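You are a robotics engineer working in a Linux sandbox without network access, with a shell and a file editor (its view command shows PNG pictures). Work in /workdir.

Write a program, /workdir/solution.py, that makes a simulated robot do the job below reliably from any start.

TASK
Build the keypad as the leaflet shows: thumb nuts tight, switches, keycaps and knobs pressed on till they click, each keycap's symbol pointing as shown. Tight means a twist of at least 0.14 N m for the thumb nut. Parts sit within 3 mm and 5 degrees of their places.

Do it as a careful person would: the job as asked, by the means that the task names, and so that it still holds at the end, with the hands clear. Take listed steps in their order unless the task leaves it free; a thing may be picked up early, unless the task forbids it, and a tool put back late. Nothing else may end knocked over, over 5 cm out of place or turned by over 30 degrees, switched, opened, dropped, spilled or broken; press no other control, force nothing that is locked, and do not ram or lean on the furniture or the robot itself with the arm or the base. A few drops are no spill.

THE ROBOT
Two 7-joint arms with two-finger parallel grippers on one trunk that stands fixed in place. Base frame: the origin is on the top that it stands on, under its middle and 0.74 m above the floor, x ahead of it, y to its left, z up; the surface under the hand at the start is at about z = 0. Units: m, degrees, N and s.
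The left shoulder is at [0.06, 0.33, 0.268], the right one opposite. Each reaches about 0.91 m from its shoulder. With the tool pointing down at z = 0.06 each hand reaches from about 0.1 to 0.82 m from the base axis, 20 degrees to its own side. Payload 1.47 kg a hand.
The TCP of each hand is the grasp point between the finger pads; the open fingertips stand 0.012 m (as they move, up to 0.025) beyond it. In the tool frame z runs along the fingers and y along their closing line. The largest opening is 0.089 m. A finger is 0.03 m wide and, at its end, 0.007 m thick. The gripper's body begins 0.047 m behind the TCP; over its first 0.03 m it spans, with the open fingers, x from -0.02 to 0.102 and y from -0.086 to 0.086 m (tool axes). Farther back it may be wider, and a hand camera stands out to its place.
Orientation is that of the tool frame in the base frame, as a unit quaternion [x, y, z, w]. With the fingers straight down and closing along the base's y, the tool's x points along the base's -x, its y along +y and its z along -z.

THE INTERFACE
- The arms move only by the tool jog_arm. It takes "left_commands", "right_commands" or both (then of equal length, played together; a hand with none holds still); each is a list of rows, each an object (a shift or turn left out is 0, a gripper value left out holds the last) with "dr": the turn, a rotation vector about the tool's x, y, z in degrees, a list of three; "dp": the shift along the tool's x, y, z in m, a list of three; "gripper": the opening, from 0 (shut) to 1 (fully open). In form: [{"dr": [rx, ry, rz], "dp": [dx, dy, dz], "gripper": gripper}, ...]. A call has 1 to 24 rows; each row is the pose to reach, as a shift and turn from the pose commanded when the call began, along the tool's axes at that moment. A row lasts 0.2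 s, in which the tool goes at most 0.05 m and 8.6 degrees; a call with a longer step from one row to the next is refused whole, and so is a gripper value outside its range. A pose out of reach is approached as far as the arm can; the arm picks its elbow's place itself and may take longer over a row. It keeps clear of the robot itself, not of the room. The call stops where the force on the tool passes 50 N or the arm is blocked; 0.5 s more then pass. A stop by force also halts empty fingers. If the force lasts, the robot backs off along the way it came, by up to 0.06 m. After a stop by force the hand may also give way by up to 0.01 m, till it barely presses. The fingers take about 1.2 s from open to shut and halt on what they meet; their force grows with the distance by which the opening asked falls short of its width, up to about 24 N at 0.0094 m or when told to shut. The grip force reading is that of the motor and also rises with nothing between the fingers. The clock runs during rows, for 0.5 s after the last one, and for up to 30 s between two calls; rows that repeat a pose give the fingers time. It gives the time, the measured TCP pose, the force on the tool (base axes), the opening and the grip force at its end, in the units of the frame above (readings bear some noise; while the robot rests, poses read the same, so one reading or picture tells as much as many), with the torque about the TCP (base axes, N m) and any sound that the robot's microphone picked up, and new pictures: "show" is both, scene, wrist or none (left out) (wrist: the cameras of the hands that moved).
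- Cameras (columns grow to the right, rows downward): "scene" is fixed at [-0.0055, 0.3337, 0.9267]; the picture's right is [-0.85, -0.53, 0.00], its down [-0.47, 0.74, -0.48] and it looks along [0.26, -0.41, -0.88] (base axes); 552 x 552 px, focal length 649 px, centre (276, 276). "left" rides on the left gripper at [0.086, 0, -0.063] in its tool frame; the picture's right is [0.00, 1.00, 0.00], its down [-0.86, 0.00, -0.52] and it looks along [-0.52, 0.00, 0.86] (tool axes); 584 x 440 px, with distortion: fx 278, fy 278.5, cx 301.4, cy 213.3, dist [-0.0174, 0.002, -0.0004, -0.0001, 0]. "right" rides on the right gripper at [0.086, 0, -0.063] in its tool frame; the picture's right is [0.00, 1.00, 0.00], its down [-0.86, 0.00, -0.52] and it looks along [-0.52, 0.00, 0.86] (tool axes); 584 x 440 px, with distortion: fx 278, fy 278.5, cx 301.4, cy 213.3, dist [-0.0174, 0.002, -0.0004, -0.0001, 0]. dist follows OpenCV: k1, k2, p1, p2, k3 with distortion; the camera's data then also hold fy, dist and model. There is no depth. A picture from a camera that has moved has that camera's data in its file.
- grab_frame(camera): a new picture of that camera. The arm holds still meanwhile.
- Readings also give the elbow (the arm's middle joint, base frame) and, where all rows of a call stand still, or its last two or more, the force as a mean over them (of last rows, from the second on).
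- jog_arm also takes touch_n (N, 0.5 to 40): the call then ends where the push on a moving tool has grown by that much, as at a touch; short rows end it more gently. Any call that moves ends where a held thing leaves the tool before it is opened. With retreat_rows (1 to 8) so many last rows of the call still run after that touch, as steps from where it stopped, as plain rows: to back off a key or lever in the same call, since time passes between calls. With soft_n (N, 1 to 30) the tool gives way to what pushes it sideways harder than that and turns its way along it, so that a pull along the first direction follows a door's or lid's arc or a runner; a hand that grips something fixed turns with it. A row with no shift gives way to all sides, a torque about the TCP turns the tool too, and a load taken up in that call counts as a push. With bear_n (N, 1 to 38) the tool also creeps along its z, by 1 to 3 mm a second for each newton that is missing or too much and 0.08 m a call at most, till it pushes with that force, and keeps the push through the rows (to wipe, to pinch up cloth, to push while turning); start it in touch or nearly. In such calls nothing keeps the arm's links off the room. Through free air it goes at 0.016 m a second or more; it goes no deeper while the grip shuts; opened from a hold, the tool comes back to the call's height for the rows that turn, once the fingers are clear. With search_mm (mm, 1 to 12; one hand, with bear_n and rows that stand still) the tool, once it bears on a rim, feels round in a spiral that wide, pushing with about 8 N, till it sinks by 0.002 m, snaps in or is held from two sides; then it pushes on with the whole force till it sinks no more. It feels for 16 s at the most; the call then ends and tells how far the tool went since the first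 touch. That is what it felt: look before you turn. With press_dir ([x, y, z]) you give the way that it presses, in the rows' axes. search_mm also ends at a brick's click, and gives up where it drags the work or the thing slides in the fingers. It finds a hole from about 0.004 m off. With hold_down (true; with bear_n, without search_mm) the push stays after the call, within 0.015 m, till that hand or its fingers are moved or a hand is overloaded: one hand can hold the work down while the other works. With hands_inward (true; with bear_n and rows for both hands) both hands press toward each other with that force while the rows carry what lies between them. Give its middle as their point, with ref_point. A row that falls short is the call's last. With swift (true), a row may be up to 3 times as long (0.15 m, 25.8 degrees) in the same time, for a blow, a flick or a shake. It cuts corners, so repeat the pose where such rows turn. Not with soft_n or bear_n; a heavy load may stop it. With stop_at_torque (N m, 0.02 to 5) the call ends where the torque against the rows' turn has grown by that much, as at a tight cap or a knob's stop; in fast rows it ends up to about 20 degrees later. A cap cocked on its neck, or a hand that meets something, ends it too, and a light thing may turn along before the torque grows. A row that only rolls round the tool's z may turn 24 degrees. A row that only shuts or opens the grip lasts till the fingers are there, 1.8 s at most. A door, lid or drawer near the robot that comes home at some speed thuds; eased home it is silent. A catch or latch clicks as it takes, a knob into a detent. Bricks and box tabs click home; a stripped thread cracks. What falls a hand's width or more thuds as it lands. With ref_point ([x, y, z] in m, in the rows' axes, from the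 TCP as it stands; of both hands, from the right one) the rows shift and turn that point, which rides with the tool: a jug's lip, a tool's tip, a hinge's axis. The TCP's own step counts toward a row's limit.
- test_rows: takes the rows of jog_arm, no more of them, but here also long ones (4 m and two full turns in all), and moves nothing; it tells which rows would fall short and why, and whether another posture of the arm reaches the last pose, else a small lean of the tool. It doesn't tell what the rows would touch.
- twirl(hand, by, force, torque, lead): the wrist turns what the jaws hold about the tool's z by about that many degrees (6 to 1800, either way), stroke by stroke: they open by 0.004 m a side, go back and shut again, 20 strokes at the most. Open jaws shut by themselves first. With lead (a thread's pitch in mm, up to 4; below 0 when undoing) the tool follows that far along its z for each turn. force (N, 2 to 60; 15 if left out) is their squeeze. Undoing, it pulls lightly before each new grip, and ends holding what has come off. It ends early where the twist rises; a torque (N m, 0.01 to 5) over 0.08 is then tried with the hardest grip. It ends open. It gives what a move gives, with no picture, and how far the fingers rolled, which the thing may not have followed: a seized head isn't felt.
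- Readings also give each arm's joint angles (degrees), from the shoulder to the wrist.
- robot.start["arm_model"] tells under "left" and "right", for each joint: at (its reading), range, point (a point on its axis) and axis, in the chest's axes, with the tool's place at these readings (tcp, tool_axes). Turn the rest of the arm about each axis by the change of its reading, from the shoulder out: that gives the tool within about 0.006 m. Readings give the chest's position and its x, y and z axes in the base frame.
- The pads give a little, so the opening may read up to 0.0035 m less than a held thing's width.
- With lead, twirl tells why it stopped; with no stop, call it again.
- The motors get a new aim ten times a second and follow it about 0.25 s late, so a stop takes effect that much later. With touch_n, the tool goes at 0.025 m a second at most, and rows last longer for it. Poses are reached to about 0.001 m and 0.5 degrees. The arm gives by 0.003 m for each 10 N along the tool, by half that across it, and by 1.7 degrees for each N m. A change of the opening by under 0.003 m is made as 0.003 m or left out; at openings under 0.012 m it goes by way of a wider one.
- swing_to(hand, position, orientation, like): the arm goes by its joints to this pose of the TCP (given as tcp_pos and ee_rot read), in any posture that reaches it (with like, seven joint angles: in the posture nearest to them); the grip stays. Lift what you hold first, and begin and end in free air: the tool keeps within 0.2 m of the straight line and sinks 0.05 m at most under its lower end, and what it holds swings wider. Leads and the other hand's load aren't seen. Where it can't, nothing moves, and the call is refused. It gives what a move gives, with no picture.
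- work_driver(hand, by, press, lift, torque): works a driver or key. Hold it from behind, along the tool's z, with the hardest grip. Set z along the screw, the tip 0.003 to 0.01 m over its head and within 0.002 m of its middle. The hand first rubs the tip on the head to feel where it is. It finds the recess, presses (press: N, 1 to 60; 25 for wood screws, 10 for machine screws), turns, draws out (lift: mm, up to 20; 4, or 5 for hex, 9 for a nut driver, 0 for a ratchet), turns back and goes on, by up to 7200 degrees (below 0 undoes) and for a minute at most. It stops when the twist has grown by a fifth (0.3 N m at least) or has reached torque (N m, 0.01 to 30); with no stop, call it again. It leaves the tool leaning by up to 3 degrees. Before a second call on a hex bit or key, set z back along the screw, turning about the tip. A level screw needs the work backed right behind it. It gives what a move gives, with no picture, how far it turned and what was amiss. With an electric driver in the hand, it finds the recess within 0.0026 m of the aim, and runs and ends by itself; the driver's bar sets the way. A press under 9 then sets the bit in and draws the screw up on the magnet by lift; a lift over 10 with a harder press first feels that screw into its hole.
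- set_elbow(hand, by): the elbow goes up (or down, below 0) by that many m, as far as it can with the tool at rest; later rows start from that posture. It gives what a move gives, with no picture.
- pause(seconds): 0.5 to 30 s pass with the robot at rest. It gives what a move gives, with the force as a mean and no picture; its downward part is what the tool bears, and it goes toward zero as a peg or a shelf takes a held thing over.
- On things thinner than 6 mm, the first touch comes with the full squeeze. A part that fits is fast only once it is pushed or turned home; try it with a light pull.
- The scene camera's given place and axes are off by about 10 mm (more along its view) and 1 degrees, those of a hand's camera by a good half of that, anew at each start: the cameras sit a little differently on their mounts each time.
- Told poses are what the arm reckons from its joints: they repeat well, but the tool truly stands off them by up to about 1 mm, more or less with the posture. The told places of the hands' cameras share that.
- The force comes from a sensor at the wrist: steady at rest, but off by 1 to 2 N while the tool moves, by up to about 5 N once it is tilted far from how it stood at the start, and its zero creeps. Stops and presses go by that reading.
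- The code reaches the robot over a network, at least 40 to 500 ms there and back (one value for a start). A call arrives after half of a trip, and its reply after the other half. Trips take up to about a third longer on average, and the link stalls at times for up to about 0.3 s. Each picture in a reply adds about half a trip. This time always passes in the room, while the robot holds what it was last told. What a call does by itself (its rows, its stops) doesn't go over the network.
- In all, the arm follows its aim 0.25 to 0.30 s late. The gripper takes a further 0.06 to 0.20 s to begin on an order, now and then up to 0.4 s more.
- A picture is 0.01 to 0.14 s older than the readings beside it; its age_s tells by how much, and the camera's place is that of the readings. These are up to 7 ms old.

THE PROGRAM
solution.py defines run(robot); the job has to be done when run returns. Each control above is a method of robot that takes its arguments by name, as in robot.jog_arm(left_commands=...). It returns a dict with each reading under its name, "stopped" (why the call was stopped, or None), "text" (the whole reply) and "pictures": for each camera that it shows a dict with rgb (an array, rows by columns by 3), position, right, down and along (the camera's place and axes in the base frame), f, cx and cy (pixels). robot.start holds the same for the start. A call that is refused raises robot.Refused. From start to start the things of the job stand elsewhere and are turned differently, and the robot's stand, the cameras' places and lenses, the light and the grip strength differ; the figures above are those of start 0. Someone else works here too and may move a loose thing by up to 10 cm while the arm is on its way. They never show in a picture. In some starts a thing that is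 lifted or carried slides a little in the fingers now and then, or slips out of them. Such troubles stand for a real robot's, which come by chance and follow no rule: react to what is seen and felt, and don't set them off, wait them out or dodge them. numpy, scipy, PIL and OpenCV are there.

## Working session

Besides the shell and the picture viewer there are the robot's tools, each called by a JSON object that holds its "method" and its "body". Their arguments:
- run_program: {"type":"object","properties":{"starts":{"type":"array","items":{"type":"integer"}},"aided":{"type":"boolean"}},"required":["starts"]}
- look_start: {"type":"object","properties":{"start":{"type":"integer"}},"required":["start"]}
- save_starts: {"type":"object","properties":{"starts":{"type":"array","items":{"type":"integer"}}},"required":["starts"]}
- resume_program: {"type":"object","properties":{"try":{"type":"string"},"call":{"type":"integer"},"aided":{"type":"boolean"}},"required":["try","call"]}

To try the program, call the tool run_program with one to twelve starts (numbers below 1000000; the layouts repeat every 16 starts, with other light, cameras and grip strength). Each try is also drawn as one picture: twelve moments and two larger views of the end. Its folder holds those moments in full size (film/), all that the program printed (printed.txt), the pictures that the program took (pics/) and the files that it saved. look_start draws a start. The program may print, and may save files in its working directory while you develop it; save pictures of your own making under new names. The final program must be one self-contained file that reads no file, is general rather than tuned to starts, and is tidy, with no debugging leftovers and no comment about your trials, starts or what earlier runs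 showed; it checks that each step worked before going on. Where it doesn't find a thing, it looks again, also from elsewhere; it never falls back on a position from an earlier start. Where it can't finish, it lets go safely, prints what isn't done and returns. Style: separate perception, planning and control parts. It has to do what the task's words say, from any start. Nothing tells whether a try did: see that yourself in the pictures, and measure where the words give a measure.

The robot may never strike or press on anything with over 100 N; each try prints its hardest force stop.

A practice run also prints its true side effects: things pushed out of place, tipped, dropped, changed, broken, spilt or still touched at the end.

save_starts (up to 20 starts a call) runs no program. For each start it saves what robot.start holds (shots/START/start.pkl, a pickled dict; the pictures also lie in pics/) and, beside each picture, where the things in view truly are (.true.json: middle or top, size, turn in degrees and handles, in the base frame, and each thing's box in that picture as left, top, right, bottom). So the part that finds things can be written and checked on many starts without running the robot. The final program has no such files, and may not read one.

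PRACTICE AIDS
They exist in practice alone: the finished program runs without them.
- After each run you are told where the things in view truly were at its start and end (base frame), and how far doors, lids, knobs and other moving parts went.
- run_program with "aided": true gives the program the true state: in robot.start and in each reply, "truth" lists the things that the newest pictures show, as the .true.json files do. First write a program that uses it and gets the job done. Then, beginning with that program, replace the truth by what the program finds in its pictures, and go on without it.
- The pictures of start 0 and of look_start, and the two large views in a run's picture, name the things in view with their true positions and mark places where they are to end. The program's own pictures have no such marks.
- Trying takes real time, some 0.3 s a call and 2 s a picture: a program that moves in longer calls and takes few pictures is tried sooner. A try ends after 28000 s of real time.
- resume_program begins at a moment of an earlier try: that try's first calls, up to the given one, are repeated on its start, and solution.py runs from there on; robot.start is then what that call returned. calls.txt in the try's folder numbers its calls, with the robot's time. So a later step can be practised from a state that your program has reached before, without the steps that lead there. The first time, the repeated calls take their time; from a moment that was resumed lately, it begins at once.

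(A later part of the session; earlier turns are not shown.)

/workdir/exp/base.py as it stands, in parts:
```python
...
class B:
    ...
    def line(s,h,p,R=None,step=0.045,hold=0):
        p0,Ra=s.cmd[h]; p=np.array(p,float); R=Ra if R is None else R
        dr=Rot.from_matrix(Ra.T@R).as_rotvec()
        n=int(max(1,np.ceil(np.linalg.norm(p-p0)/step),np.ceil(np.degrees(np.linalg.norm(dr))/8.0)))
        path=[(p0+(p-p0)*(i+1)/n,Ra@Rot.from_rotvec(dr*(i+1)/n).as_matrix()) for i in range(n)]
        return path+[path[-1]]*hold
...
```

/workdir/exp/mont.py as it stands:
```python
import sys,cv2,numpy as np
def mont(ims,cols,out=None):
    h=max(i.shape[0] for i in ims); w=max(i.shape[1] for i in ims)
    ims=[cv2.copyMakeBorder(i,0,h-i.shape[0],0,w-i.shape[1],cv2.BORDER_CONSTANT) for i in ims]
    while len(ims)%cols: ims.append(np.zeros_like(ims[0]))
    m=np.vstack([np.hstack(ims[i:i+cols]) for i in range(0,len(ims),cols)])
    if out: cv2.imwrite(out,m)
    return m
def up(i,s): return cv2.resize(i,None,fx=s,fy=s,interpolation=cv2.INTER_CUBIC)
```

```bash
cd /workdir; cat > exp/cal.py <<'EOF'
import numpy as np, cv2, pickle, sys, time
from scipy.spatial.transform import Rotation as Rot
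from scipy.optimize import least_squares
def told(pic):
    M=np.array([pic['right'],pic['down'],pic['along']]).T
    u,_,vt=np.linalg.svd(M); return np.array(pic['position'],float),u@vt
def Kof(pic): return np.array([[pic['f'],0,pic['cx']],[0,pic.get('fy',pic['f']),pic['cy']],[0,0,1]])
def feats(pic,mask=None):
    g=cv2.cvtColor(pic['rgb'],cv2.COLOR_RGB2GRAY); g=(255*(g/255.)**0.6).astype(np.uint8)
    m=np.full(g.shape,255,np.uint8); m[262:,:205]=0; m[262:,400:]=0
    k,d=cv2.SIFT_create(1500,contrastThreshold=0.02,enable_precise_upscale=True).detectAndCompute(g,m)
    uv=np.array([x.pt for x in k]); 
    n=cv2.undistortPoints(uv[:,None],Kof(pic),np.array(pic['dist']))[:,0]
    d=np.sqrt(d/d.sum(1,keepdims=True))
    return np.c_[n,np.ones(len(n))],d.astype(np.float32)
def epi(pa,Ra,na,pb,Rb,nb):
    a=np.einsum('...ij,...j->...i',Ra,na); b=np.einsum('...ij,...j->...i',Rb,nb); t=pb-pa
    la=np.einsum('...ji,...j->...i',Ra,np.cross(t,b)); lb=np.einsum('...ji,...j->...i',Rb,np.cross(t,a))
    return np.sum(np.cross(t,a)*b,-1)/np.sqrt((la[...,:2]**2).sum(-1)+(lb[...,:2]**2).sum(-1))*278
def matches(pics):
    F=[feats(p) for p in pics]; T=[told(p) for p in pics]; out=[]
    bf=cv2.BFMatcher()
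    for i in range(len(pics)):
        for j in range(i):
            if np.linalg.norm(T[i][0]-T[j][0])<0.03: continue
            m=[a for a,b in bf.knnMatch(F[i][1],F[j][1],2) if a.distance<0.75*b.distance]
            if not m: continue
            na=F[i][0][[a.queryIdx for a in m]]; nb=F[j][0][[a.trainIdx for a in m]]
            ok=np.abs(epi(*T[i],na,*T[j],nb))<12
            out+=[(i,j,*a,*b) for a,b in zip(na[ok],nb[ok])]
    return np.array(out),T
def solve(M,T,free=False,intr=False):
    I=M[:,0].astype(int); J=M[:,1].astype(int); P=np.array([t[0] for t in T]); R=np.array([t[1] for t in T]); n=len(T)
    def cams(x):
        p=P+R@x[:3]; r=R@Rot.from_rotvec(x[3:6]).as_matrix()
        if free:
            e=x[10:].reshape(n,6); p=p+e[:,:3]; r=Rot.from_rotvec(e[:,3:]).as_matrix()@r
        return p,r
    def f(x):
        p,r=cams(x); na=M[:,2:5].copy(); nb=M[:,5:8].copy()
        if intr:
            for q in (na,nb): q[:,:2]=(q[:,:2]*(1+x[6]+x[9]*(q[:,:2]**2).sum(1,keepdims=True)))+x[7:9]
        res=[epi(p[I],r[I],na,p[J],r[J],nb),x[:3]/0.05,x[3:6]/0.1,x[6:10]/0.1]
        if free: e=x[10:].reshape(n,6); res+=[(e[:,:3]/0.0005*0.3).ravel(),(e[:,3:]/0.001*0.3).ravel()]
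        return np.concatenate(res)
    x=np.zeros(10+6*n*free)
    for s in (4,1.5,0.5): x=least_squares(f,x,loss='cauchy',f_scale=s,x_scale=0.001).x
    return x,f(x)[:len(M)],cams(x)
if __name__=='__main__':
    for run in sys.argv[1:]:
        L=pickle.load(open(run+'/log.pkl','rb'))
        for h in ('left','right'):
            D=[d for d in L if d['hand']==h]
            if not D: continue
            t=time.time(); M,T=matches([d['pic'] for d in D])
            mp=np.mean([d['R'].T@(t_[0]-d['p']) for d,t_ in zip(D,T)],0); mr=np.mean([d['R'].T@t_[1] for d,t_ in zip(D,T)],0)
            for free,intr in ((0,0),(0,1)):
                x,r,_=solve(M,T,free,intr)
                print(run[5:],h[0],len(M),(abs(r)<1).sum(),'med %.2f'%np.median(abs(r[abs(r)<2])),np.round(x[:3]*1e3,1),np.round(np.degrees(x[3:6]),2),np.round(x[6:10]*[100,278,278,1],2) if intr else (np.round(mp,4),np.round(mr[0,2],4)),'%.1fs'%(time.time()-t))
EOF
python3 exp/cal.py runs/005_start7 runs/004_start0 runs/006_start1 runs/006_start2 runs/006_start15
```

```text
005_start7 l 2640 1505 med 0.44 [ 1.2  2.9 -5.1] [0.18 0.54 0.68] (array([ 0.0861, -0.    , -0.0639]), np.float64(-0.5173)) 4.0s
005_start7 l 2640 1513 med 0.40 [ 0.9  2.9 -5.6] [0.08 0.41 0.71] [-0.3   1.14 -0.66 -0.  ] 5.0s
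004_start0 l 324 189 med 0.40 [0.6 2.6 0.4] [ 0.25  0.01 -0.09] (array([ 0.0862, -0.0002, -0.0638]), np.float64(-0.5172)) 0.7s
004_start0 l 324 202 med 0.35 [ 0.8  4.6 -3.7] [ 0.23  0.21 -0.08] [-0.79 -1.54 -0.95 -0.  ] 0.8s
004_start0 r 612 490 med 0.21 [1.6 5.1 5.7] [-0.42  0.24  0.4 ] (array([ 0.0863, -0.0001, -0.0625]), np.float64(-0.5176)) 0.9s
004_start0 r 612 489 med 0.22 [1.8 4.5 2.7] [-0.53  0.19  0.41] [-1.04 -0.03 -0.18 -0.  ] 1.0s
006_start1 l 449 312 med 0.32 [  2.2  -5.5 -16.4] [-0.28  0.14  0.22] (array([ 0.0862,  0.0002, -0.0636]), np.float64(-0.5173)) 0.9s
006_start1 l 449 316 med 0.31 [  1.8  -5.  -13.9] [0.26 0.09 0.21] [ 1.05  0.8   2.67 -0.  ] 1.1s
006_start1 r 413 296 med 0.31 [-3.3  7.9  0.1] [-0.3   0.39  0.1 ] (array([ 0.0864, -0.    , -0.0627]), np.float64(-0.5172)) 0.8s
006_start1 r 413 300 med 0.32 [ -3.8  24.7 -42.9] [-1.78  0.44  0.09] [-4.43  0.12 -7.39 -0.01] 1.0s
006_start2 l 479 372 med 0.28 [ -3.4  15.5 -27.1] [-0.05 -0.43  0.28] (array([ 0.0861,  0.0001, -0.0638]), np.float64(-0.5171)) 0.7s
006_start2 l 479 376 med 0.29 [ -3.4   4.1 -16.5] [-0.95 -0.47  0.25] [-2.62  0.38 -4.38 -0.  ] 0.8s
006_start2 r 543 436 med 0.24 [ 3.7 -0.6 -6.5] [-0.09  0.38 -0.49] (array([ 0.086 ,  0.0001, -0.0625]), np.float64(-0.517)) 0.7s
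006_start2 r 543 444 med 0.24 [ 3.9 -0.5 -9.3] [-0.38  0.4  -0.49] [-0.92 -0.26 -1.92 -0.  ] 0.8s
006_start15 l 488 337 med 0.34 [  0.3 -12.8  16.1] [-0.16 -0.12  0.15] (array([ 0.0864,  0.0001, -0.0638]), np.float64(-0.5166)) 0.8s
006_start15 l 488 336 med 0.33 [  0.2 -13.4  17.8] [-0.   -0.31  0.15] [0.17 1.25 0.97 0.  ] 0.9s
006_start15 r 400 307 med 0.24 [ 3.4 -7.  19.1] [ 0.31 -0.36  0.49] (array([ 0.0862, -0.0002, -0.0626]), np.float64(-0.517)) 0.7s
006_start15 r 400 302 med 0.34 [ -0.4 -15.6  24.6] [-0.35 -0.33  0.53] [-2.93  3.65 -3.21 -0.  ] 0.8s
```

```bash
cd /workdir; cat > exp/ortho.py <<'EOF'
import sys; sys.path.insert(0,'exp')
from cal import *; from mont import *
L=pickle.load(open('runs/005_start7/log.pkl','rb'))
M,T=matches([d['pic'] for d in L]); x,r,(P,R)=solve(M,T,True,False)
print(np.round(x[:3]*1e3,1),np.degrees(x[3:6]),np.median(abs(r[abs(r)<2])),(x[10:].reshape(-1,6).std(0)*1e3))
def ortho(idx,c,yaw,z,res=0.000125,W=0.21,H=0.072):
    u,v=np.meshgrid(np.arange(-W/2,W/2,res),np.arange(H/2,-H/2,-res))
    a=np.radians(yaw); X=np.stack([c[0]+u*np.cos(a)-v*np.sin(a),c[1]+u*np.sin(a)+v*np.cos(a),np.full_like(u,z)],-1)
    ims=[]
    for i in idx:
        pic=L[i]['pic']; q=(X-P[i])@R[i]; n=q[...,:2]/q[...,2:]; r2=(n**2).sum(-1,keepdims=True); n=n*(1+pic['dist'][0]*r2+pic['dist'][1]*r2**2)
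        uv=(n*[pic['f'],pic['fy']]+[pic['cx'],pic['cy']]).astype(np.float32)
        ims.append(cv2.remap(pic['rgb'],uv,None,cv2.INTER_CUBIC))
    im=(255*(np.mean(ims,0)/255)**0.7).astype(np.uint8)[:,:,::-1].copy()
    for k in range(-100,101,10):
        px=int((k/1e3+W/2)/res); cv2.line(im,(px,0),(px,14),(0,0,255)); cv2.putText(im,str(k),(px-12,28),0,0.45,(0,0,255))
    for k in range(-30,31,10):
        py=int((H/2-k/1e3)/res); cv2.line(im,(0,py),(14,py),(0,0,255)); cv2.putText(im,str(k),(16,py+4),0,0.45,(0,0,255))
    return im
mont([ortho(range(0,7),(0.259,0.045),-87,0.022),ortho(range(7,14),(0.385,-0.055),-90,0.017),ortho(range(14,21),(0.374,0.331),13,0.0016)],1,'v/a.png')
EOF
python3 exp/ortho.py
```

```text
[ 1.5  2.4 -4.3] [0.16643337 0.39790969 0.7492234 ] 0.29763661045119194 [0.86901876 1.25110394 0.5735251  7.07318677 4.2120929  2.10895296]
```

View /workdir/v/a.png

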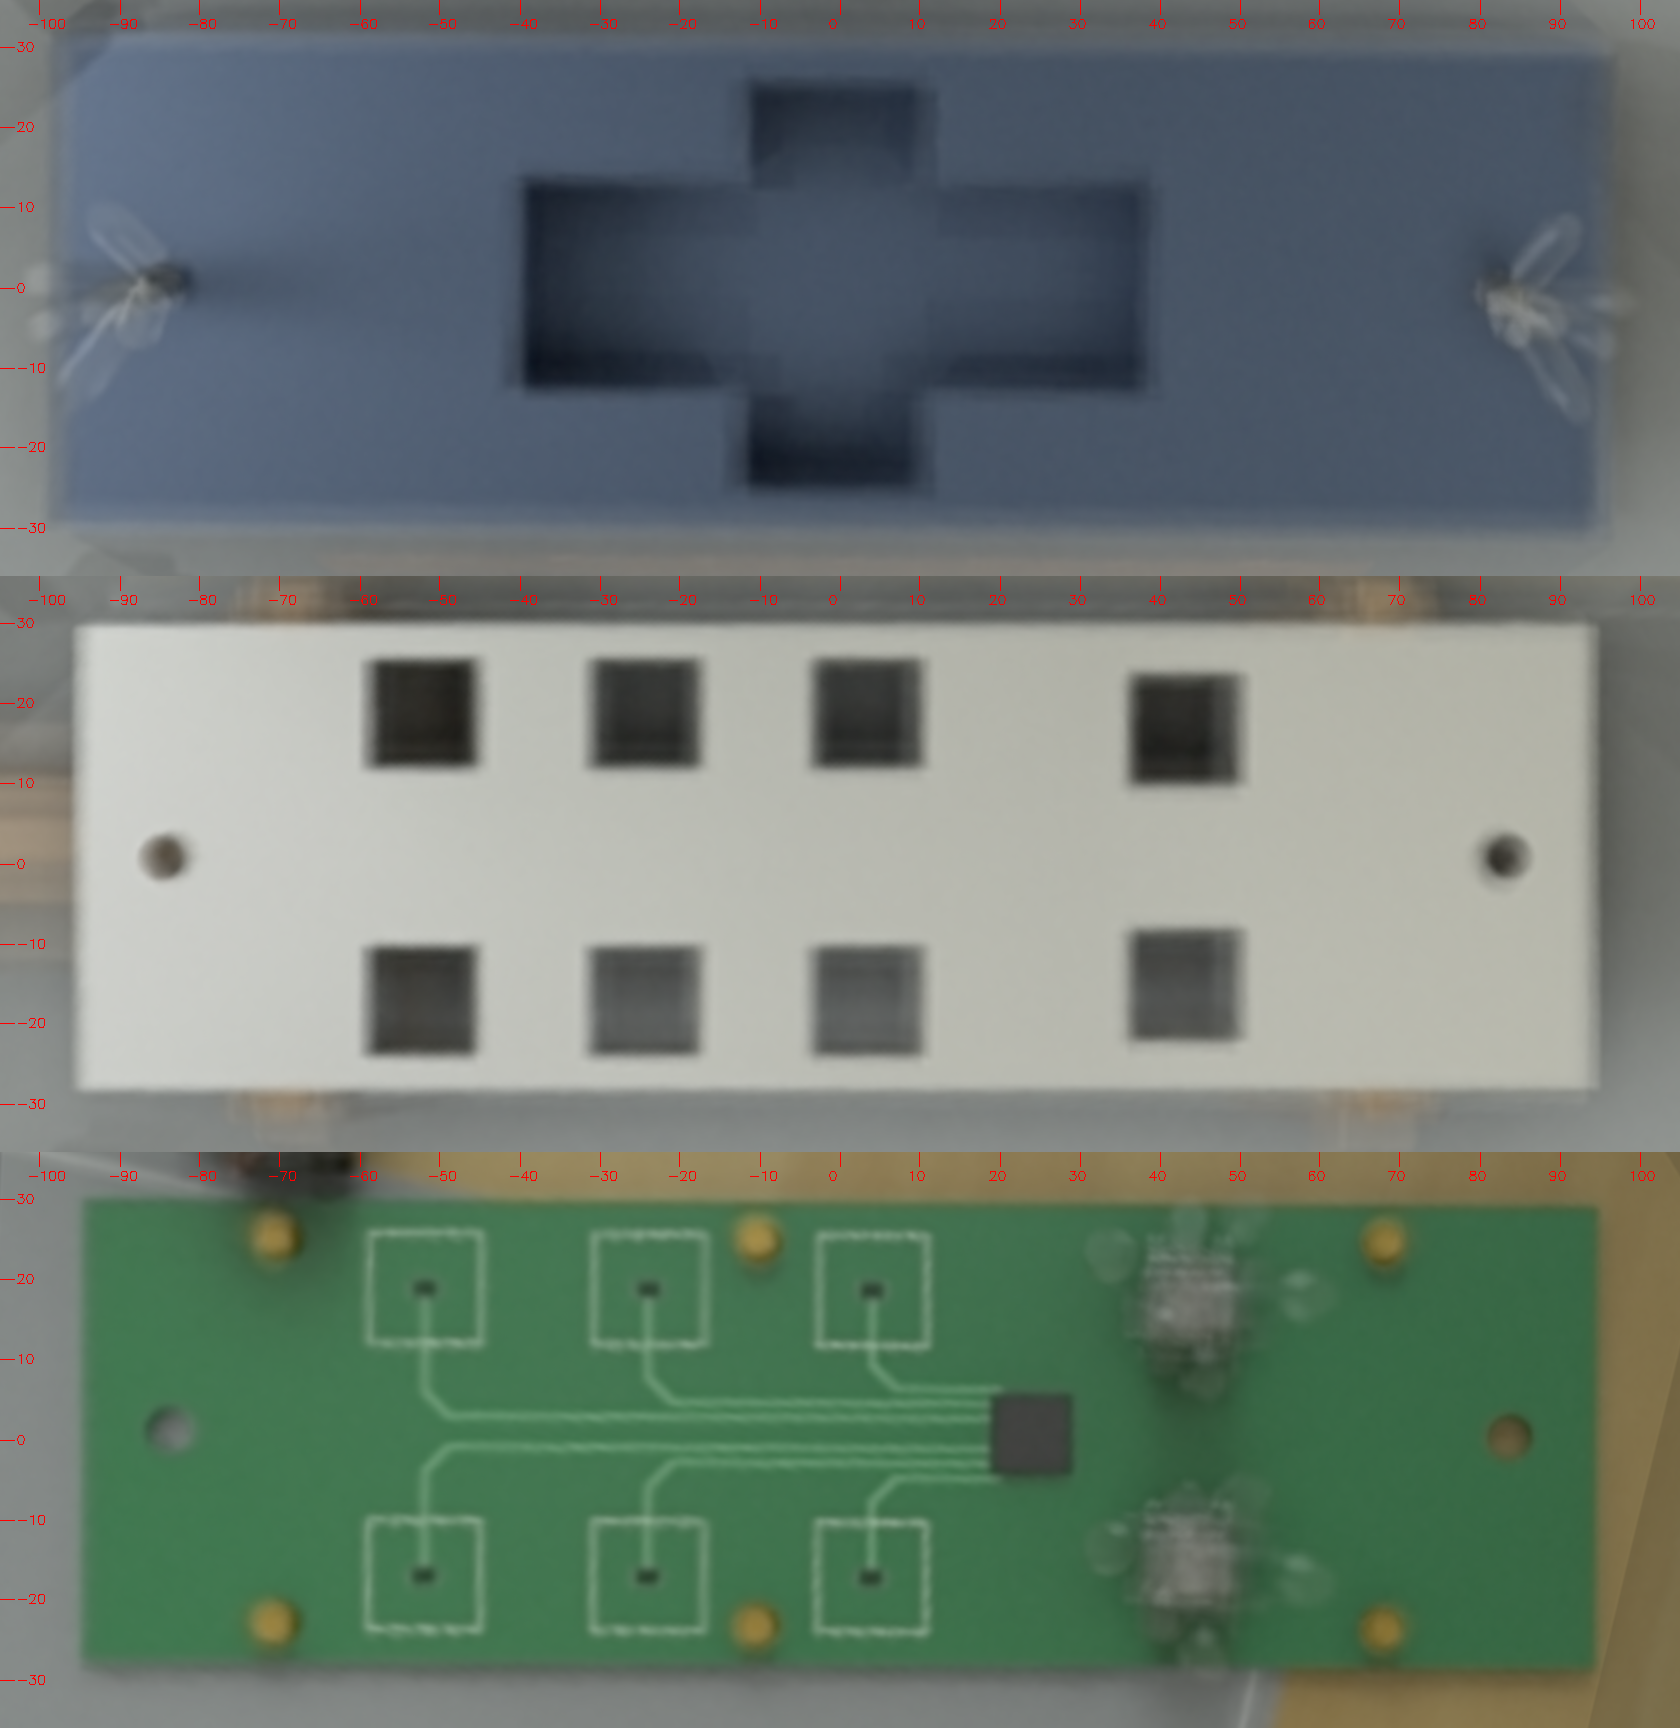

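```bash
cd /workdir; python3 -c "
import sys; sys.path.insert(0,'exp')
from mont import *
import pickle
L=pickle.load(open('runs/003_start0/log.pkl','rb'))
def g(im): return (255*(im[:,:,::-1]/255.)**0.5).astype(np.uint8)
S=pickle.load(open('runs/006_start2/log.pkl','rb'))
a=g(np.mean([d['pic']['rgb'] for d in S if d['hand']=='left'],0))
ims=[up(a[250:],3)]+[up(g(L[i]['pic']['rgb'])[270:,],3) for i in (2,6)]
for im,y0 in zip(ims,(250,270,270)):
    for x in range(0,584,20): cv2.line(im,(x*3+1,0),(x*3+1,8),(0,0,255)); cv2.putText(im,str(x),(x*3-10,20),0,0.4,(0,0,255))
    for y in range(280,440,20): cv2.line(im,(0,(y-y0)*3+1),(8,(y-y0)*3+1),(0,0,255)); cv2.putText(im,str(y),(10,(y-y0)*3+5),0,0.4,(0,0,255))
cv2.imwrite('v/a.png',np.vstack(ims))
"
```

```text
(no output)
```

View /workdir/v/a.png

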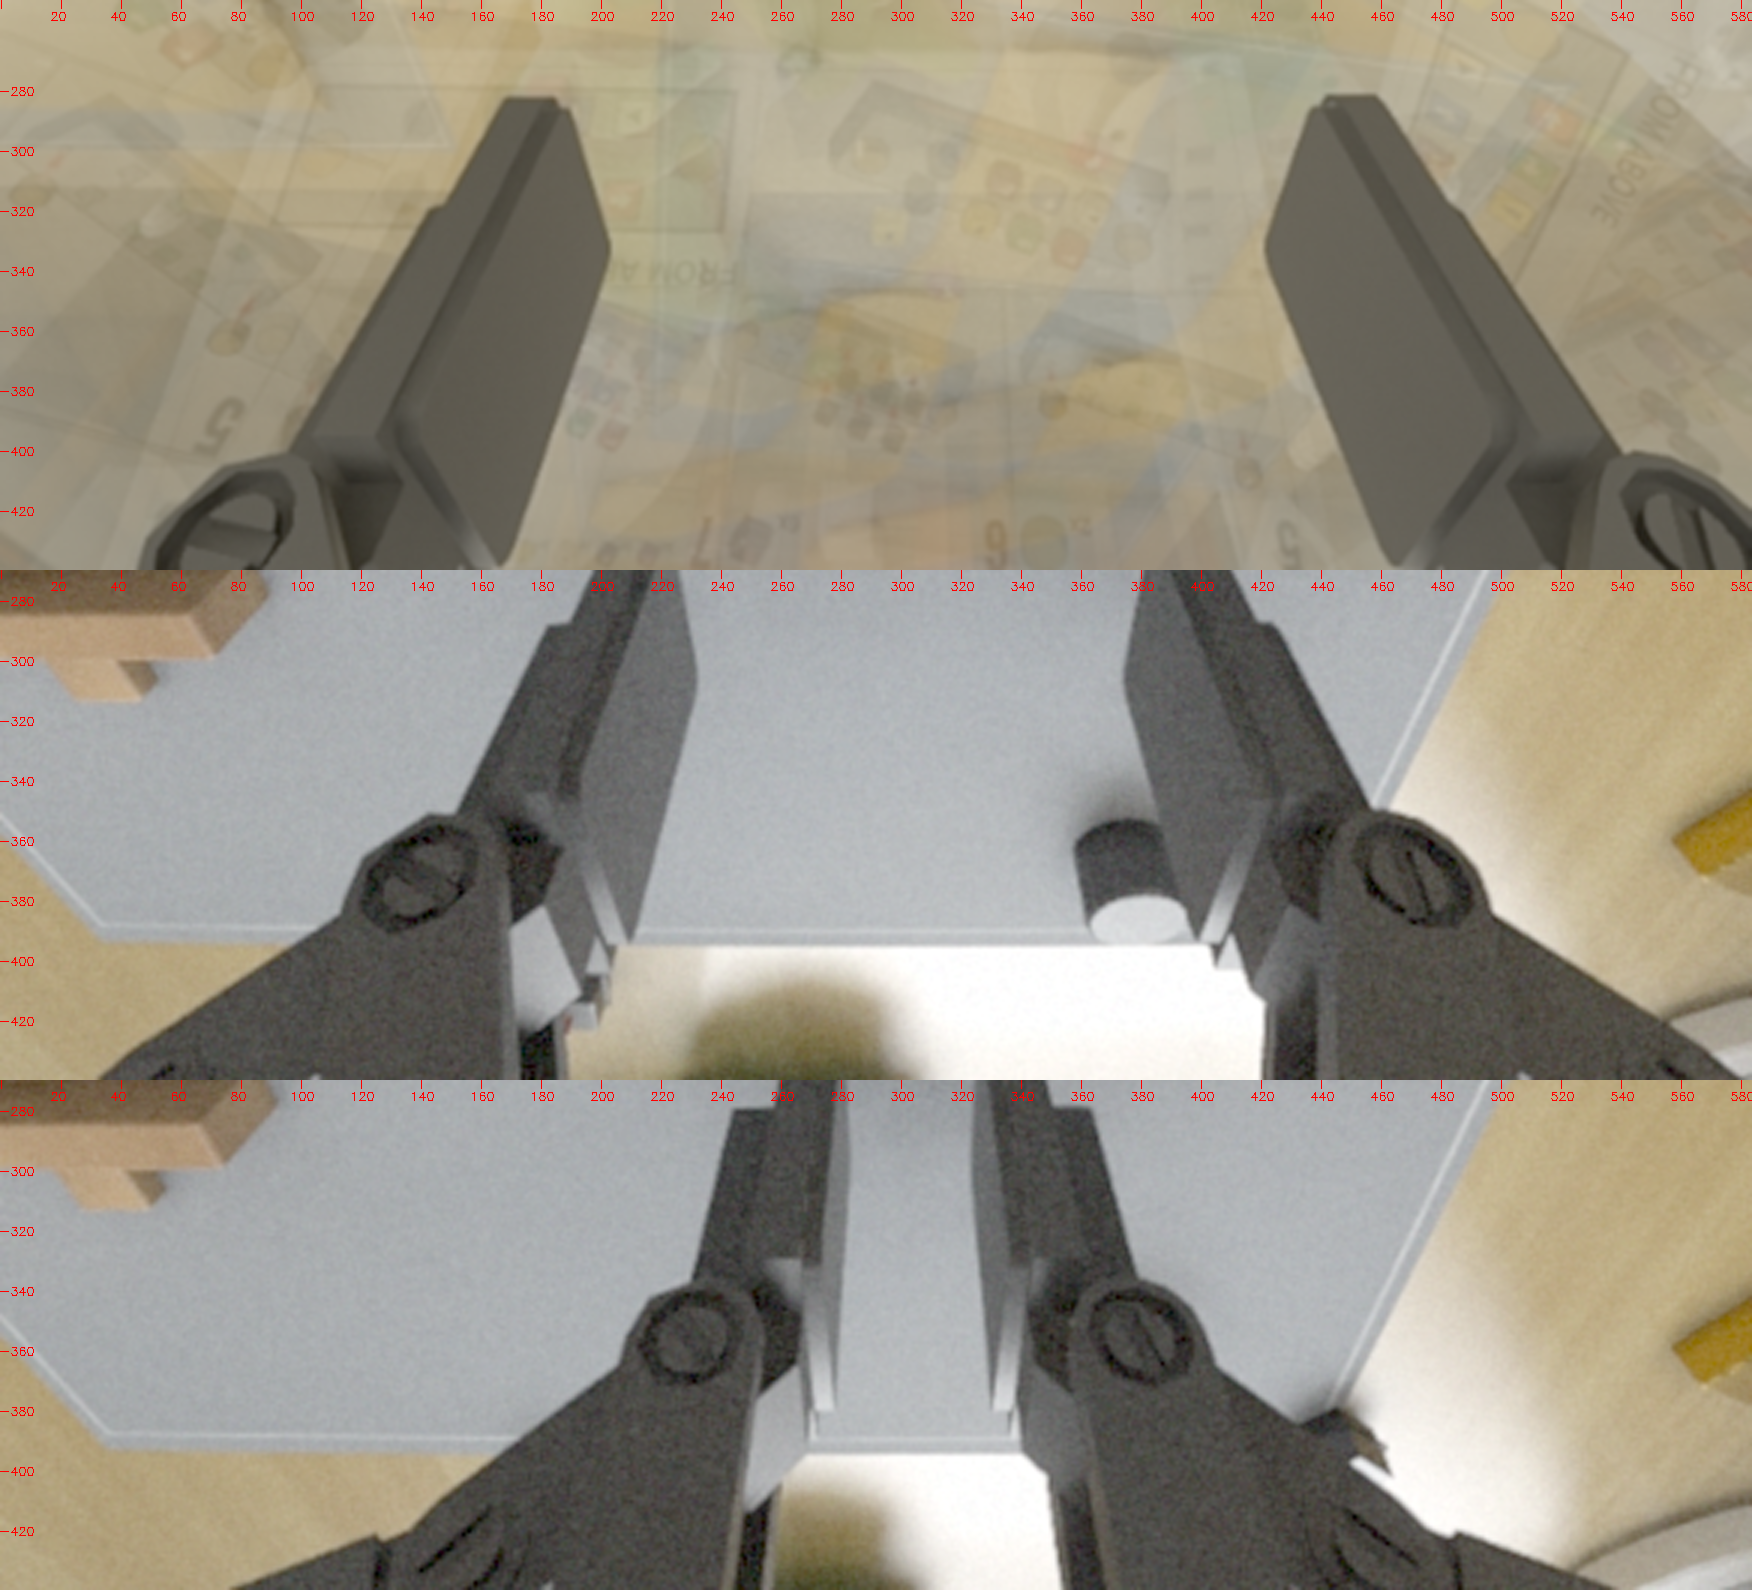

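```bash
cd /workdir; mkdir -p src; cat > src/a_geometry.py <<'EOF'
"""Builds the six-key shortcut keypad with a two-armed robot.

The file has five parts: geometry and part models, perception, planning,
control, and the job that ties them together. Lengths are in metres and angles
in degrees; part models are written in millimetres. Poses are 4 x 4 matrices.
"""

import itertools

import cv2
import numpy as np
from scipy.spatial.transform import Rotation

MM = 0.001
HANDS = ("left", "right")


# ==========================================================================
# Geometry
# ==========================================================================

def make_pose(rotation=np.eye(3), position=(0, 0, 0)):
    pose = np.eye(4)
    pose[:3, :3], pose[:3, 3] = rotation, position
    return pose


def shift(x=0.0, y=0.0, z=0.0):
    return make_pose(position=(x, y, z))


def turn(axis, degrees):
    return make_pose(Rotation.from_euler(axis, degrees, degrees=True).as_matrix())


def flat_pose(x, y, z, yaw):
    return shift(x, y, z) @ turn("z", yaw)


def invert(pose):
    return make_pose(pose[:3, :3].T, -pose[:3, :3].T @ pose[:3, 3])


def transform(pose, points):
    return np.asarray(points) @ pose[:3, :3].T + pose[:3, 3]


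def small_pose(vector):
    """The pose given by a shift and a rotation vector in radians."""
    return make_pose(Rotation.from_rotvec(vector[3:]).as_matrix(), vector[:3])


def rotation_vector(pose):
    return Rotation.from_matrix(pose[:3, :3]).as_rotvec(degrees=True)


def yaw_of(pose):
    return np.degrees(np.arctan2(pose[1, 0], pose[0, 0]))


def tilt_of(pose):
    return np.degrees(np.arccos(min(1.0, abs(pose[2, 2]))))


def wrap(angle, period=360.0):
    return (angle + period / 2) % period - period / 2


def gap(pose, other):
    """The horizontal distance between two poses."""
    return np.linalg.norm(pose[:2, 3] - other[:2, 3])


def unit(vectors):
    return vectors / np.maximum(np.linalg.norm(vectors, axis=-1, keepdims=True), 1e-12)


def rectangle(half_x, half_y, x=0.0, y=0.0):
    return np.array([(1, -1), (1, 1), (-1, 1), (-1, -1)]) * (half_x, half_y) + (x, y)


def circle(radius, x=0.0, y=0.0, corners=24):
    angles = np.arange(corners) * 2 * np.pi / corners
    return radius * np.stack([np.cos(angles), np.sin(angles)], 1) + (x, y)


def cross(arm_x, half_y, half_x, arm_y):
    """The outline of two crossed bars, one along x and one along y."""
    half = [(arm_x, -half_y), (arm_x, half_y), (half_x, half_y), (half_x, arm_y),
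            (-half_x, arm_y), (-half_x, half_y)]
    return np.concatenate([half, np.negative(half)])


def lift_ring(outline, z):
    return np.column_stack([outline, np.full(len(outline), z)]) * MM


class Solid:
    """A convex body between two outlines that run counter-clockwise."""

    def __init__(self, low, z_low, high, z_high):
        self.low, self.high = lift_ring(low, z_low), lift_ring(high, z_high)
        self.sides = unit(np.cross(np.roll(self.low, -1, 0) - self.low, self.high - self.low))
        self.normals = np.vstack([self.sides, (0, 0, -1), (0, 0, 1)])
        self.offsets = np.r_[np.sum(self.sides * self.low, 1), -z_low * MM, z_high * MM]
        self.corners = np.vstack([self.low, self.high])

    def depth(self, points):
        """How far the points lie inside (below 0: about how far outside)."""
        return np.min(self.offsets - points @ self.normals.T, axis=-1)

    def hides(self, points, eye, margin):
        near = points @ self.normals.T - self.offsets - margin
        far = eye @ self.normals.T - self.offsets - margin
        crossing = near / np.where(near == far, 1e-12, near - far)
        enter = np.where(near > 0, np.where(far < 0, crossing, 2.0), 0.0).max(1)
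        leave = np.where((far > 0) & (near <= 0), crossing, 1.0).min(1)
        return enter < leave


class Shape:
    """A part as solids and as sample points on the edges that a camera can see."""

    def __init__(self, spacing):
        self.spacing = spacing * MM
        self.solids = []
        self.edges = np.zeros((0, 16))

    def line(self, start, end, face_a=(0, 0, 1), face_b=(0, 0, 1), weight=1.0,
             outline_only=False, ridge=False):
        length = np.linalg.norm(end - start)
        count = max(1, int(length / self.spacing))
        along = (np.arange(count)[:, None] + 0.5) / count
        common = np.r_[(end - start) / length, face_a, face_b, length / count, weight,
                       outline_only, ridge]
        rows = np.hstack([start + along * (end - start), np.tile(common, (count, 1))])
        self.edges = np.vstack([self.edges, rows])

    def mark(self, outline, z, **style):
        """An outline on a face that looks up."""
        ring = lift_ring(outline, z)
        for start, end in zip(ring, np.roll(ring, -1, 0)):
            self.line(start, end, **style)

    def body(self, low, z_low, z_high, high=None, foot=0.5, top=1.0, sides=1.0):
        """A solid; foot, top and sides weigh its lower, upper and rising edges."""
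        solid = Solid(low, z_low, low if high is None else high, z_high)
        self.solids.append(solid)
        count = len(low)
        for i, normal in enumerate(solid.sides):
            j = (i + 1) % count
            if foot:
                self.line(solid.low[i], solid.low[j], normal, normal, foot)
            if top:
                self.line(solid.high[i], solid.high[j], normal, (0, 0, 1), top)
            if sides:
                self.line(solid.low[j], solid.high[j], normal, solid.sides[j], sides,
                          outline_only=count > 4)

    def facing(self, eye):
        """The edge samples that the part itself doesn't hide from an eye in its frame."""
        rays = eye - self.edges[:, :3]
        sees_a = np.sum(rays * self.edges[:, 6:9], 1) > 0
        sees_b = np.sum(rays * self.edges[:, 9:12], 1) > 0
        edges = self.edges[np.where(self.edges[:, 14] > 0, sees_a ^ sees_b, sees_a | sees_b)]
        for solid in self.solids:
            edges = edges[~solid.hides(edges[:, :3], eye, -0.05 * MM)]
        return edges

    def corners(self):
        return np.vstack([solid.corners for solid in self.solids])
EOF
cat > exp/fitcore.py <<'EOF'
# ---- early version of perception core, for measuring geometry
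def tip_reach(w): return 0.0252-0.055+np.sqrt(0.055**2-(w/2-0.009)**2)
NOM=make_pose(np.array([[0,1,0],[-0.8559,0,-0.5171],[-0.5171,0,0.8559]]).T,(0.0862,0,-0.0632))
def hand_solids(w):
    tip=tip_reach(w)/MM; h=w/2/MM; out=[]
    for s in (1,-1):
        out.append(Solid(rectangle(15,5,0,s*(h+5)),tip-40,rectangle(15,3.5,0,s*(h+3.5)),tip))
        out.append(Solid(rectangle(19,28,0,s*(h+28)),tip-75,rectangle(19,10,0,s*(h+10)),tip-34))
    return out
class View:
    def __init__(s,d,mounts):
        pic=d['pic']; s.hand=d['hand']; s.mounts=mounts; s.w=d['w']
        s.rgb=pic['rgb']; s.f=np.array([pic['f'],pic['fy']]); s.c=np.array([pic['cx'],pic['cy']]); s.dist=np.array(pic['dist'])
        R=Rotation.from_matrix(np.array([pic['right'],pic['down'],pic['along']]).T).as_matrix()
        s.told=make_pose(R,pic['position']); s.fix=np.eye(4)
        s.tool=make_pose(R@NOM[:3,:3].T,d['p'])
        im=cv2.GaussianBlur(255*(s.rgb.astype(np.float32)/255)**0.8,(0,0),0.6)
        s.gx=cv2.Scharr(im,-1,1,0,scale=1/32); s.gy=cv2.Scharr(im,-1,0,1,scale=1/32)
        s.solids=hand_solids(s.w)
    @property
    def cam(s): return s.fix@s.tool@s.mounts[s.hand]
    def project(s,X):
        q=transform(invert(s.cam),X); z=np.maximum(q[...,2:],1e-4); n=q[...,:2]/z; r2=np.minimum((n**2).sum(-1,keepdims=True),4)
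        k1,k2,p1,p2,_=s.dist; x,y=n[...,:1],n[...,1:]
        n=n*(1+k1*r2+k2*r2**2)+np.concatenate([2*p1*x*y+p2*(r2+2*x*x),p1*(r2+2*y*y)+2*p2*x*y],-1)
        return n*s.f+s.c
def measure(v,shape,pose,reach,fingers=True):
    e=shape.facing(transform(invert(pose),v.cam[:3,3]))
    X=transform(pose,e[:,:3]); uv=v.project(X)
    ok=(uv>4).all(1)&(uv<np.array(v.rgb.shape[1::-1])-5).all(1)
    if fingers:
        it=invert(v.fix@v.tool)
        for so in v.solids: ok&=~so.hides(transform(it,X),v.mounts[v.hand][:3,3],0.001)
    idx=np.flatnonzero(ok); e,X,uv=e[ok],X[ok],uv[ok]
    if not len(e): return None
    t=v.project(X+e[:,3:6]@pose[:3,:3].T*1e-4)-uv; px=np.linalg.norm(t,axis=1)*e[:,12]/1e-4; t=unit(t); n=t[:,::-1]*[1,-1]
    s=np.arange(-reach-1.5,reach+1.6,0.5)
    m=(uv[:,None]+s[None,:,None]*n[:,None]).astype(np.float32)
    g=sum(cv2.remap(v.gx,m+(k*t[:,None]).astype(np.float32),None,cv2.INTER_CUBIC)*n[:,None,:1]+cv2.remap(v.gy,m+(k*t[:,None]).astype(np.float32),None,cv2.INTER_CUBIC)*n[:,None,1:] for k in (-0.7,0.7))/2
    l=g.mean(2); mag=np.where(e[:,15:]>0,np.maximum(l[:,:-4]-l[:,4:],0),np.linalg.norm(g,axis=2)[:,2:-2]/1.732); s=s[2:-2]
    pk=(mag[:,1:-1]>=mag[:,:-2])&(mag[:,1:-1]>mag[:,2:])
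    sc=np.where(pk,mag[:,1:-1]*np.exp(-0.5*(s[1:-1]/(reach*0.6))**2),0); k=sc.argmax(1)+1; r=np.arange(len(k))
    a,b,c=mag[r,k-1],mag[r,k],mag[r,k+1]; off=s[k]+0.25*np.clip((a-c)/np.minimum(a-2*b+c,-1e-6),-1,1)
    w=(sc.max(1)>0)*b**2/(b**2+3.0**2)*e[:,13]*np.minimum(px/2,1)
    q=transform(invert(v.cam),X); gr=np.c_[n*v.f,-(n*v.f*q[:,:2]).sum(1)/q[:,2]]/q[:,2:]
    return dict(X=X,uv=uv,n=n,off=off,w=w,g=gr@v.cam[:3,:3].T,e=e)
def draw(v,items,scale=3,box=None):
    im=cv2.resize((255*(v.rgb[:,:,::-1]/255.)**0.7).astype(np.uint8),None,fx=scale,fy=scale,interpolation=cv2.INTER_CUBIC); U=[]
    for shape,pose,*f in items:
        m=measure(v,shape,pose,2,*f)
        if m is None: continue
        U.append(m['uv'])
        for u,o,w in zip(m['uv'],m['off'],m['w']): cv2.circle(im,tuple(np.round((u+0.5)*scale-0.5).astype(int)),1,(0,255,0) if abs(o)<0.6 else (0,0,255),-1)
    if box and U:
        c=((np.vstack(U).min(0)+np.vstack(U).max(0))/2*scale).astype(int); im=cv2.getRectSubPix(im,box,tuple(map(float,c)))
    return im
EOF
cat > exp/geo1.py <<'EOF'
import sys,pickle; sys.path.insert(0,'exp')
exec(open('src/a_geometry.py').read()); exec(open('exp/fitcore.py').read())
from mont import *
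np.set_printoptions(suppress=True,linewidth=200,precision=2)
KX=(-52,-24,4)
def case(p):
    s=Shape(2); s.body(rectangle(p['hx'],p['hy']),0,p['top'],foot=0.3,sides=0.5); s.mark(cross(p['px'],p['py'],p['nx'],p['ny']),p['top'])
    for x in (-p['sx'],p['sx']): s.body(circle(p['sr'],x,0,16),p['top'],p['sz'],foot=0,top=0.5)
    return s
def plate(p):
    s=Shape(2); s.body(rectangle(p['hx'],p['hy']),0,3,foot=0,sides=0)
    for sg in (1,-1):
        for x in (p['k0'],p['k1'],p['k2']): s.mark(rectangle(p['h'],p['h'],x,sg*p['ky']),3)
        s.mark(rectangle(p['eh'],p['eh'],p['ex'],sg*p['ey']),3); s.mark(circle(p['r'],sg*p['sx'],0,12),3)
    return s
def board(p):
    s=Shape(2); z=1.6; s.body(rectangle(p['hx'],p['hy']),0,z,foot=0,sides=0)
    for sg in (1,-1):
        for x in (p['k0'],p['k1'],p['k2']): s.mark(rectangle(p['h'],p['h'],x,sg*p['ky']),z,ridge=True)
        s.body(rectangle(p['eh'],p['eh'],p['ex'],sg*p['ey']),z,p['ez'],foot=0,sides=0); s.body(circle(3,p['ex'],sg*p['ey'],16),p['ez'],p['sz'],foot=0); s.mark(circle(p['r'],sg*p['sx'],0,12),z)
        for x in (p['p0'],p['p1'],p['p2']): s.mark(circle(p['pr'],x,sg*p['py'],12),p['pz'])
    s.mark(rectangle(p['ch'],p['ch'],p['cx'],0),p['cz'])
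    return s
def weight(p):
    s=Shape(2); s.body(rectangle(p['hx'],p['hy']),0,p['z']); return s
def switch(p):
    s=Shape(1); s.body(rectangle(p['a'],p['a']),0,p['z1'],top=0); s.body(rectangle(p['f'],p['f']),p['z1'],p['z2'],top=0.3,foot=0.3,sides=0)
    s.body(rectangle(p['b'],p['b']),p['z2'],p['z3'],rectangle(p['c'],p['c']),foot=0); s.mark(cross(p['sa'],0.7,0.7,p['sa']),p['z4']); return s
def cap(p):
    s=Shape(1); s.body(rectangle(p['a'],p['a']),0,p['z1'],top=0.3); s.body(rectangle(p['a'],p['a']),p['z1'],p['z2'],rectangle(p['c'],p['c']),foot=0); return s
def cyl(p):
    s=Shape(1); s.body(circle(p['r'],corners=32),0,p['z']); return s
MOD=dict(case=(case,dict(hx=98,hy=31,top=20,px=40.5,py=13.5,nx=12,ny=26,sx=84,sr=2.5,sz=34.5)),
 plate=(plate,dict(hx=95,hy=29,k0=-52,k1=-24,k2=4,ky=18,h=7,eh=7,ex=44,ey=16,r=3,sx=84)),
 board=(board,dict(hx=95,hy=29,k0=-52,k1=-24,k2=4,ky=18,h=7,eh=5.5,ex=44,ey=16,r=3,sx=84,ez=6.5,sz=18.5,p0=-71,p1=-10.5,p2=68,pr=2.7,py=24,pz=2.6,ch=5,cx=24,cz=2.2)),
 weight=(weight,dict(hx=40,hy=13,z=9)),switch=(switch,dict(a=6.9,z1=4.6,f=7.8,z2=5.6,b=7.2,z3=11,c=6.2,sa=2,z4=15)),
 cap=(cap,dict(a=9,z1=4,z2=11,c=7)),nut=(cyl,dict(r=10.7,z=13)),knob=(cyl,dict(r=9,z=16)))
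def fit(views,objs,mounts,free_shape,free_views,reaches,sv=(0.0004,0.001),verbose=True):
    # objs: list of [kind,pose,dofs]
    for reach in reaches:
        shapes={k:f(p) for k,(f,p) in MOD.items() if any(o[0]==k for o in objs)}
        cols={}; n=0
        for h in mounts: cols[h]=n; n+=6
        for i,o in enumerate(objs): cols[i]=n; n+=6
        for j,v in enumerate(views): cols['v',j]=n; n+=6
        dshape={}
        for k in free_shape:
            f,p=MOD[k]; dshape[k]={}
            for name in p:
                cols[k,name]=n; n+=1; s2=f({**p,name:p[name]+1e-5})
                dshape[k][name]=(s2.edges[:,:3]-shapes[k].edges[:,:3])/1e-5 if len(s2.edges)==len(shapes[k].edges) else (shapes[k].edges[:,:3]-f({**p,name:p[name]-1e-5}).edges[:,:3])/1e-5 if len(f({**p,name:p[name]-1e-5}).edges)==len(shapes[k].edges) else 0*shapes[k].edges[:,:3]
        for sh in shapes.values(): sh.edges=np.c_[sh.edges,np.arange(len(sh.edges))]
        H=np.zeros((n,n)); b=np.zeros(n); offs=[]
        for j,v in enumerate(views):
            for i,(k,pose,dofs) in enumerate(objs):
                if np.linalg.norm(pose[:3,3]-v.cam[:3,3])>(0.3 if k in('case','plate','board') else 0.22): continue
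                ed=shapes[k].edges; 
                m=measure_id(v,shapes[k],pose,reach)
                if m is None: continue
                J=np.zeros((len(m['X']),n)); g=m['g']; X=m['X']
                J[:,cols[i]:cols[i]+6]=np.c_[g,np.cross(X-pose[:3,3],g)]
                Rc=v.cam[:3,:3]; Jc=-np.c_[g,np.cross(X-v.cam[:3,3],g)]
                J[:,cols[v.hand]:cols[v.hand]+6]=np.c_[Jc[:,:3]@Rc,Jc[:,3:]@Rc]; J[:,cols['v',j]:cols['v',j]+6]=Jc
                if k in dshape:
                    for name,d in dshape[k].items(): J[:,cols[k,name]]=((d[m['id']]@pose[:3,:3].T)*g).sum(1)
                w=m['w']/(1+(m['off']/(0.25*reach))**2); nz=np.flatnonzero(np.abs(J).sum(0)); Jn=J[:,nz]
                H[np.ix_(nz,nz)]+=Jn.T@(Jn*w[:,None]); b[nz]+=Jn.T@(w*m['off']); offs.append(m['off'][m['w']>0.3])
        d=np.full(n,1.0)
        for h in mounts: d[cols[h]:cols[h]+6]=[1e3]*3+[1e2]*3
        for i,o in enumerate(objs): d[cols[i]:cols[i]+6]=np.where(np.array(o[2])>0,[1e3]*3+[1e1]*3,1e15)
        for j,v in enumerate(views):
            c=cols['v',j]; pr=np.array([1/sv[0]**2]*3+[1/sv[1]**2]*3)*2 if free_views else np.full(6,1e15); d[c:c+6]=pr; b[c:c+6]-=pr*getattr(v,'e',np.zeros(6))
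        x=np.linalg.solve(H+np.diag(d),b)
        for h in mounts: mounts[h]=mounts[h]@small_pose(x[cols[h]:cols[h]+6])
        for i,o in enumerate(objs): e=x[cols[i]:cols[i]+6]; o[1]=make_pose(Rotation.from_rotvec(e[3:]).as_matrix()@o[1][:3,:3],o[1][:3,3]+e[:3])
        for j,v in enumerate(views):
            v.e=getattr(v,'e',np.zeros(6))+x[cols['v',j]:cols['v',j]+6]; c=(v.tool@mounts[v.hand])[:3,3]; v.fix=shift(*c)@small_pose(v.e)@shift(*-c)
        for k in dshape:
            for name in dshape[k]: MOD[k][1][name]+=x[cols[k,name]]
    o=np.concatenate(offs)
    if verbose: print('med',np.median(abs(o)).round(3),len(o),{h:np.r_[m[:3,3]*1e3,rotation_vector(invert(NOM)@m)] for h,m in mounts.items()})
def measure_id(v,shape,pose,reach,fingers=True):
    full=shape.edges
    class S:
        def facing(s,eye):
            e=Shape.facing(shape,eye); s.ids=e[:,16].astype(int); return np.c_[e[:,:12],e[:,12]+0,e[:,13:16]]
    s=S(); e=s.facing(transform(invert(pose),v.cam[:3,3])); key={tuple(r[:6]):i for r,i in zip(e,s.ids)}
    m=measure(v,s,pose,reach,fingers)
    if m is not None: m['id']=np.array([key[tuple(r[:6])] for r in m['e']])
    return m
def truth_objs(L):
    T={}
    for d in L:
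        for t in d['truth'] or []: T[t['name'],tuple(t['centre'])]=t
    out=[]
    for t in T.values():
        k={'keypad case':'case','switch plate':'plate','circuit board':'board','brass weight':'weight','key switch':'switch','thumb nut':'nut','dial knob':'knob'}.get(t['name'],'cap' if 'keycap' in t['name'] else None)
        if k is None or t['tilt']: continue
        out.append([k,flat_pose(*t['centre'][:2],t['foot_top_z'][0],t['yaw']),[1,1,0,0,0,0 if k in('nut','knob') else 1],t['name']])
    return out
if __name__=='__main__':
    L=pickle.load(open('runs/005_start7/log.pkl','rb')); mounts={'left':NOM@small_pose(np.r_[0.0012,0.0027,-0.0045,np.radians([0.18,0.5,0.7])])}
    V=[View(d,mounts) for d in L]; O=truth_objs(L); names=[o.pop() for o in O]; O0=[o[1].copy() for o in O]
    big=[o for o in O if o[0] in('case','plate','board')]
    for o in big: o[2][2]=o[0]!='board'and o[0]!='case'
    fit(V,big,mounts,[],False,[6,5,4,3,2,2]); fit(V,big,mounts,['case','plate','board'],False,[2,2,1.5,1.5])
    fit(V,O,mounts,[],False,[3,3,2]); fit(V,O,mounts,list(MOD),True,[2,2,2,1.5,1.5,1.5,1.5])
    for k,(f,p) in MOD.items(): print(k,{a:round(float(b),2) for a,b in p.items()})
    for o,p,n in zip(O,O0,names): print(n,(o[1][:3,3]-p[:3,3])*1e3,round(wrap(yaw_of(o[1])-yaw_of(p)),1),end=' | ')
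    E=np.array([v.e for v in V]); print('\nview err',E[:,:3].std(0)*1e3,np.degrees(E[:,3:]).std(0))
    pickle.dump((mounts,O,[v.fix for v in V],{k:p for k,(f,p) in MOD.items()}),open('exp/geo7.pkl','wb'))
    sh={k:f(p) for k,(f,p) in MOD.items()}
    mont([draw(V[i],[(sh[o[0]],o[1]) for o in O],3)[:900] for i in (21,23)],1,'v/a.png')
EOF
time python3 exp/geo1.py
```

```text
med 0.304 17417 {'left': array([ 86.06,   1.37, -69.36,   0.26,   0.55,   0.7 ])}
med 0.259 17025 {'left': array([ 86.04,   1.37, -69.44,   0.26,   0.55,   0.71])}
med 0.329 23586 {'left': array([ 86.09,   1.4 , -69.39,   0.25,   0.55,   0.71])}Traceback (most recent call last):
  File "/workdir/exp/geo1.py", line 107, in <module>
    fit(V,O,mounts,[],False,[3,3,2]); fit(V,O,mounts,list(MOD),True,[2,2,2,1.5,1.5,1.5,1.5])
                                      ~~~^^^^^^^^^^^^^^^^^^^^^^^^^^^^^^^^^^^^^^^^^^^^^^^^^^^
  File "/workdir/exp/geo1.py", line 51, in fit
    dshape[k][name]=(s2.edges[:,:3]-shapes[k].edges[:,:3])/1e-5 if len(s2.edges)==len(shapes[k].edges) else (shapes[k].edges[:,:3]-f({**p,name:p[name]-1e-5}).edges[:,:3])/1e-5 if len(f({**p,name:p[name]-1e-5}).edges)==len(shapes[k].edges) else 0*shapes[k].edges[:,:3]
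                                                                                      ~~~~~~^^^
KeyError: 'knob'

real	0m9.558s
user	0m10.302s
sys	0m0.160s
```

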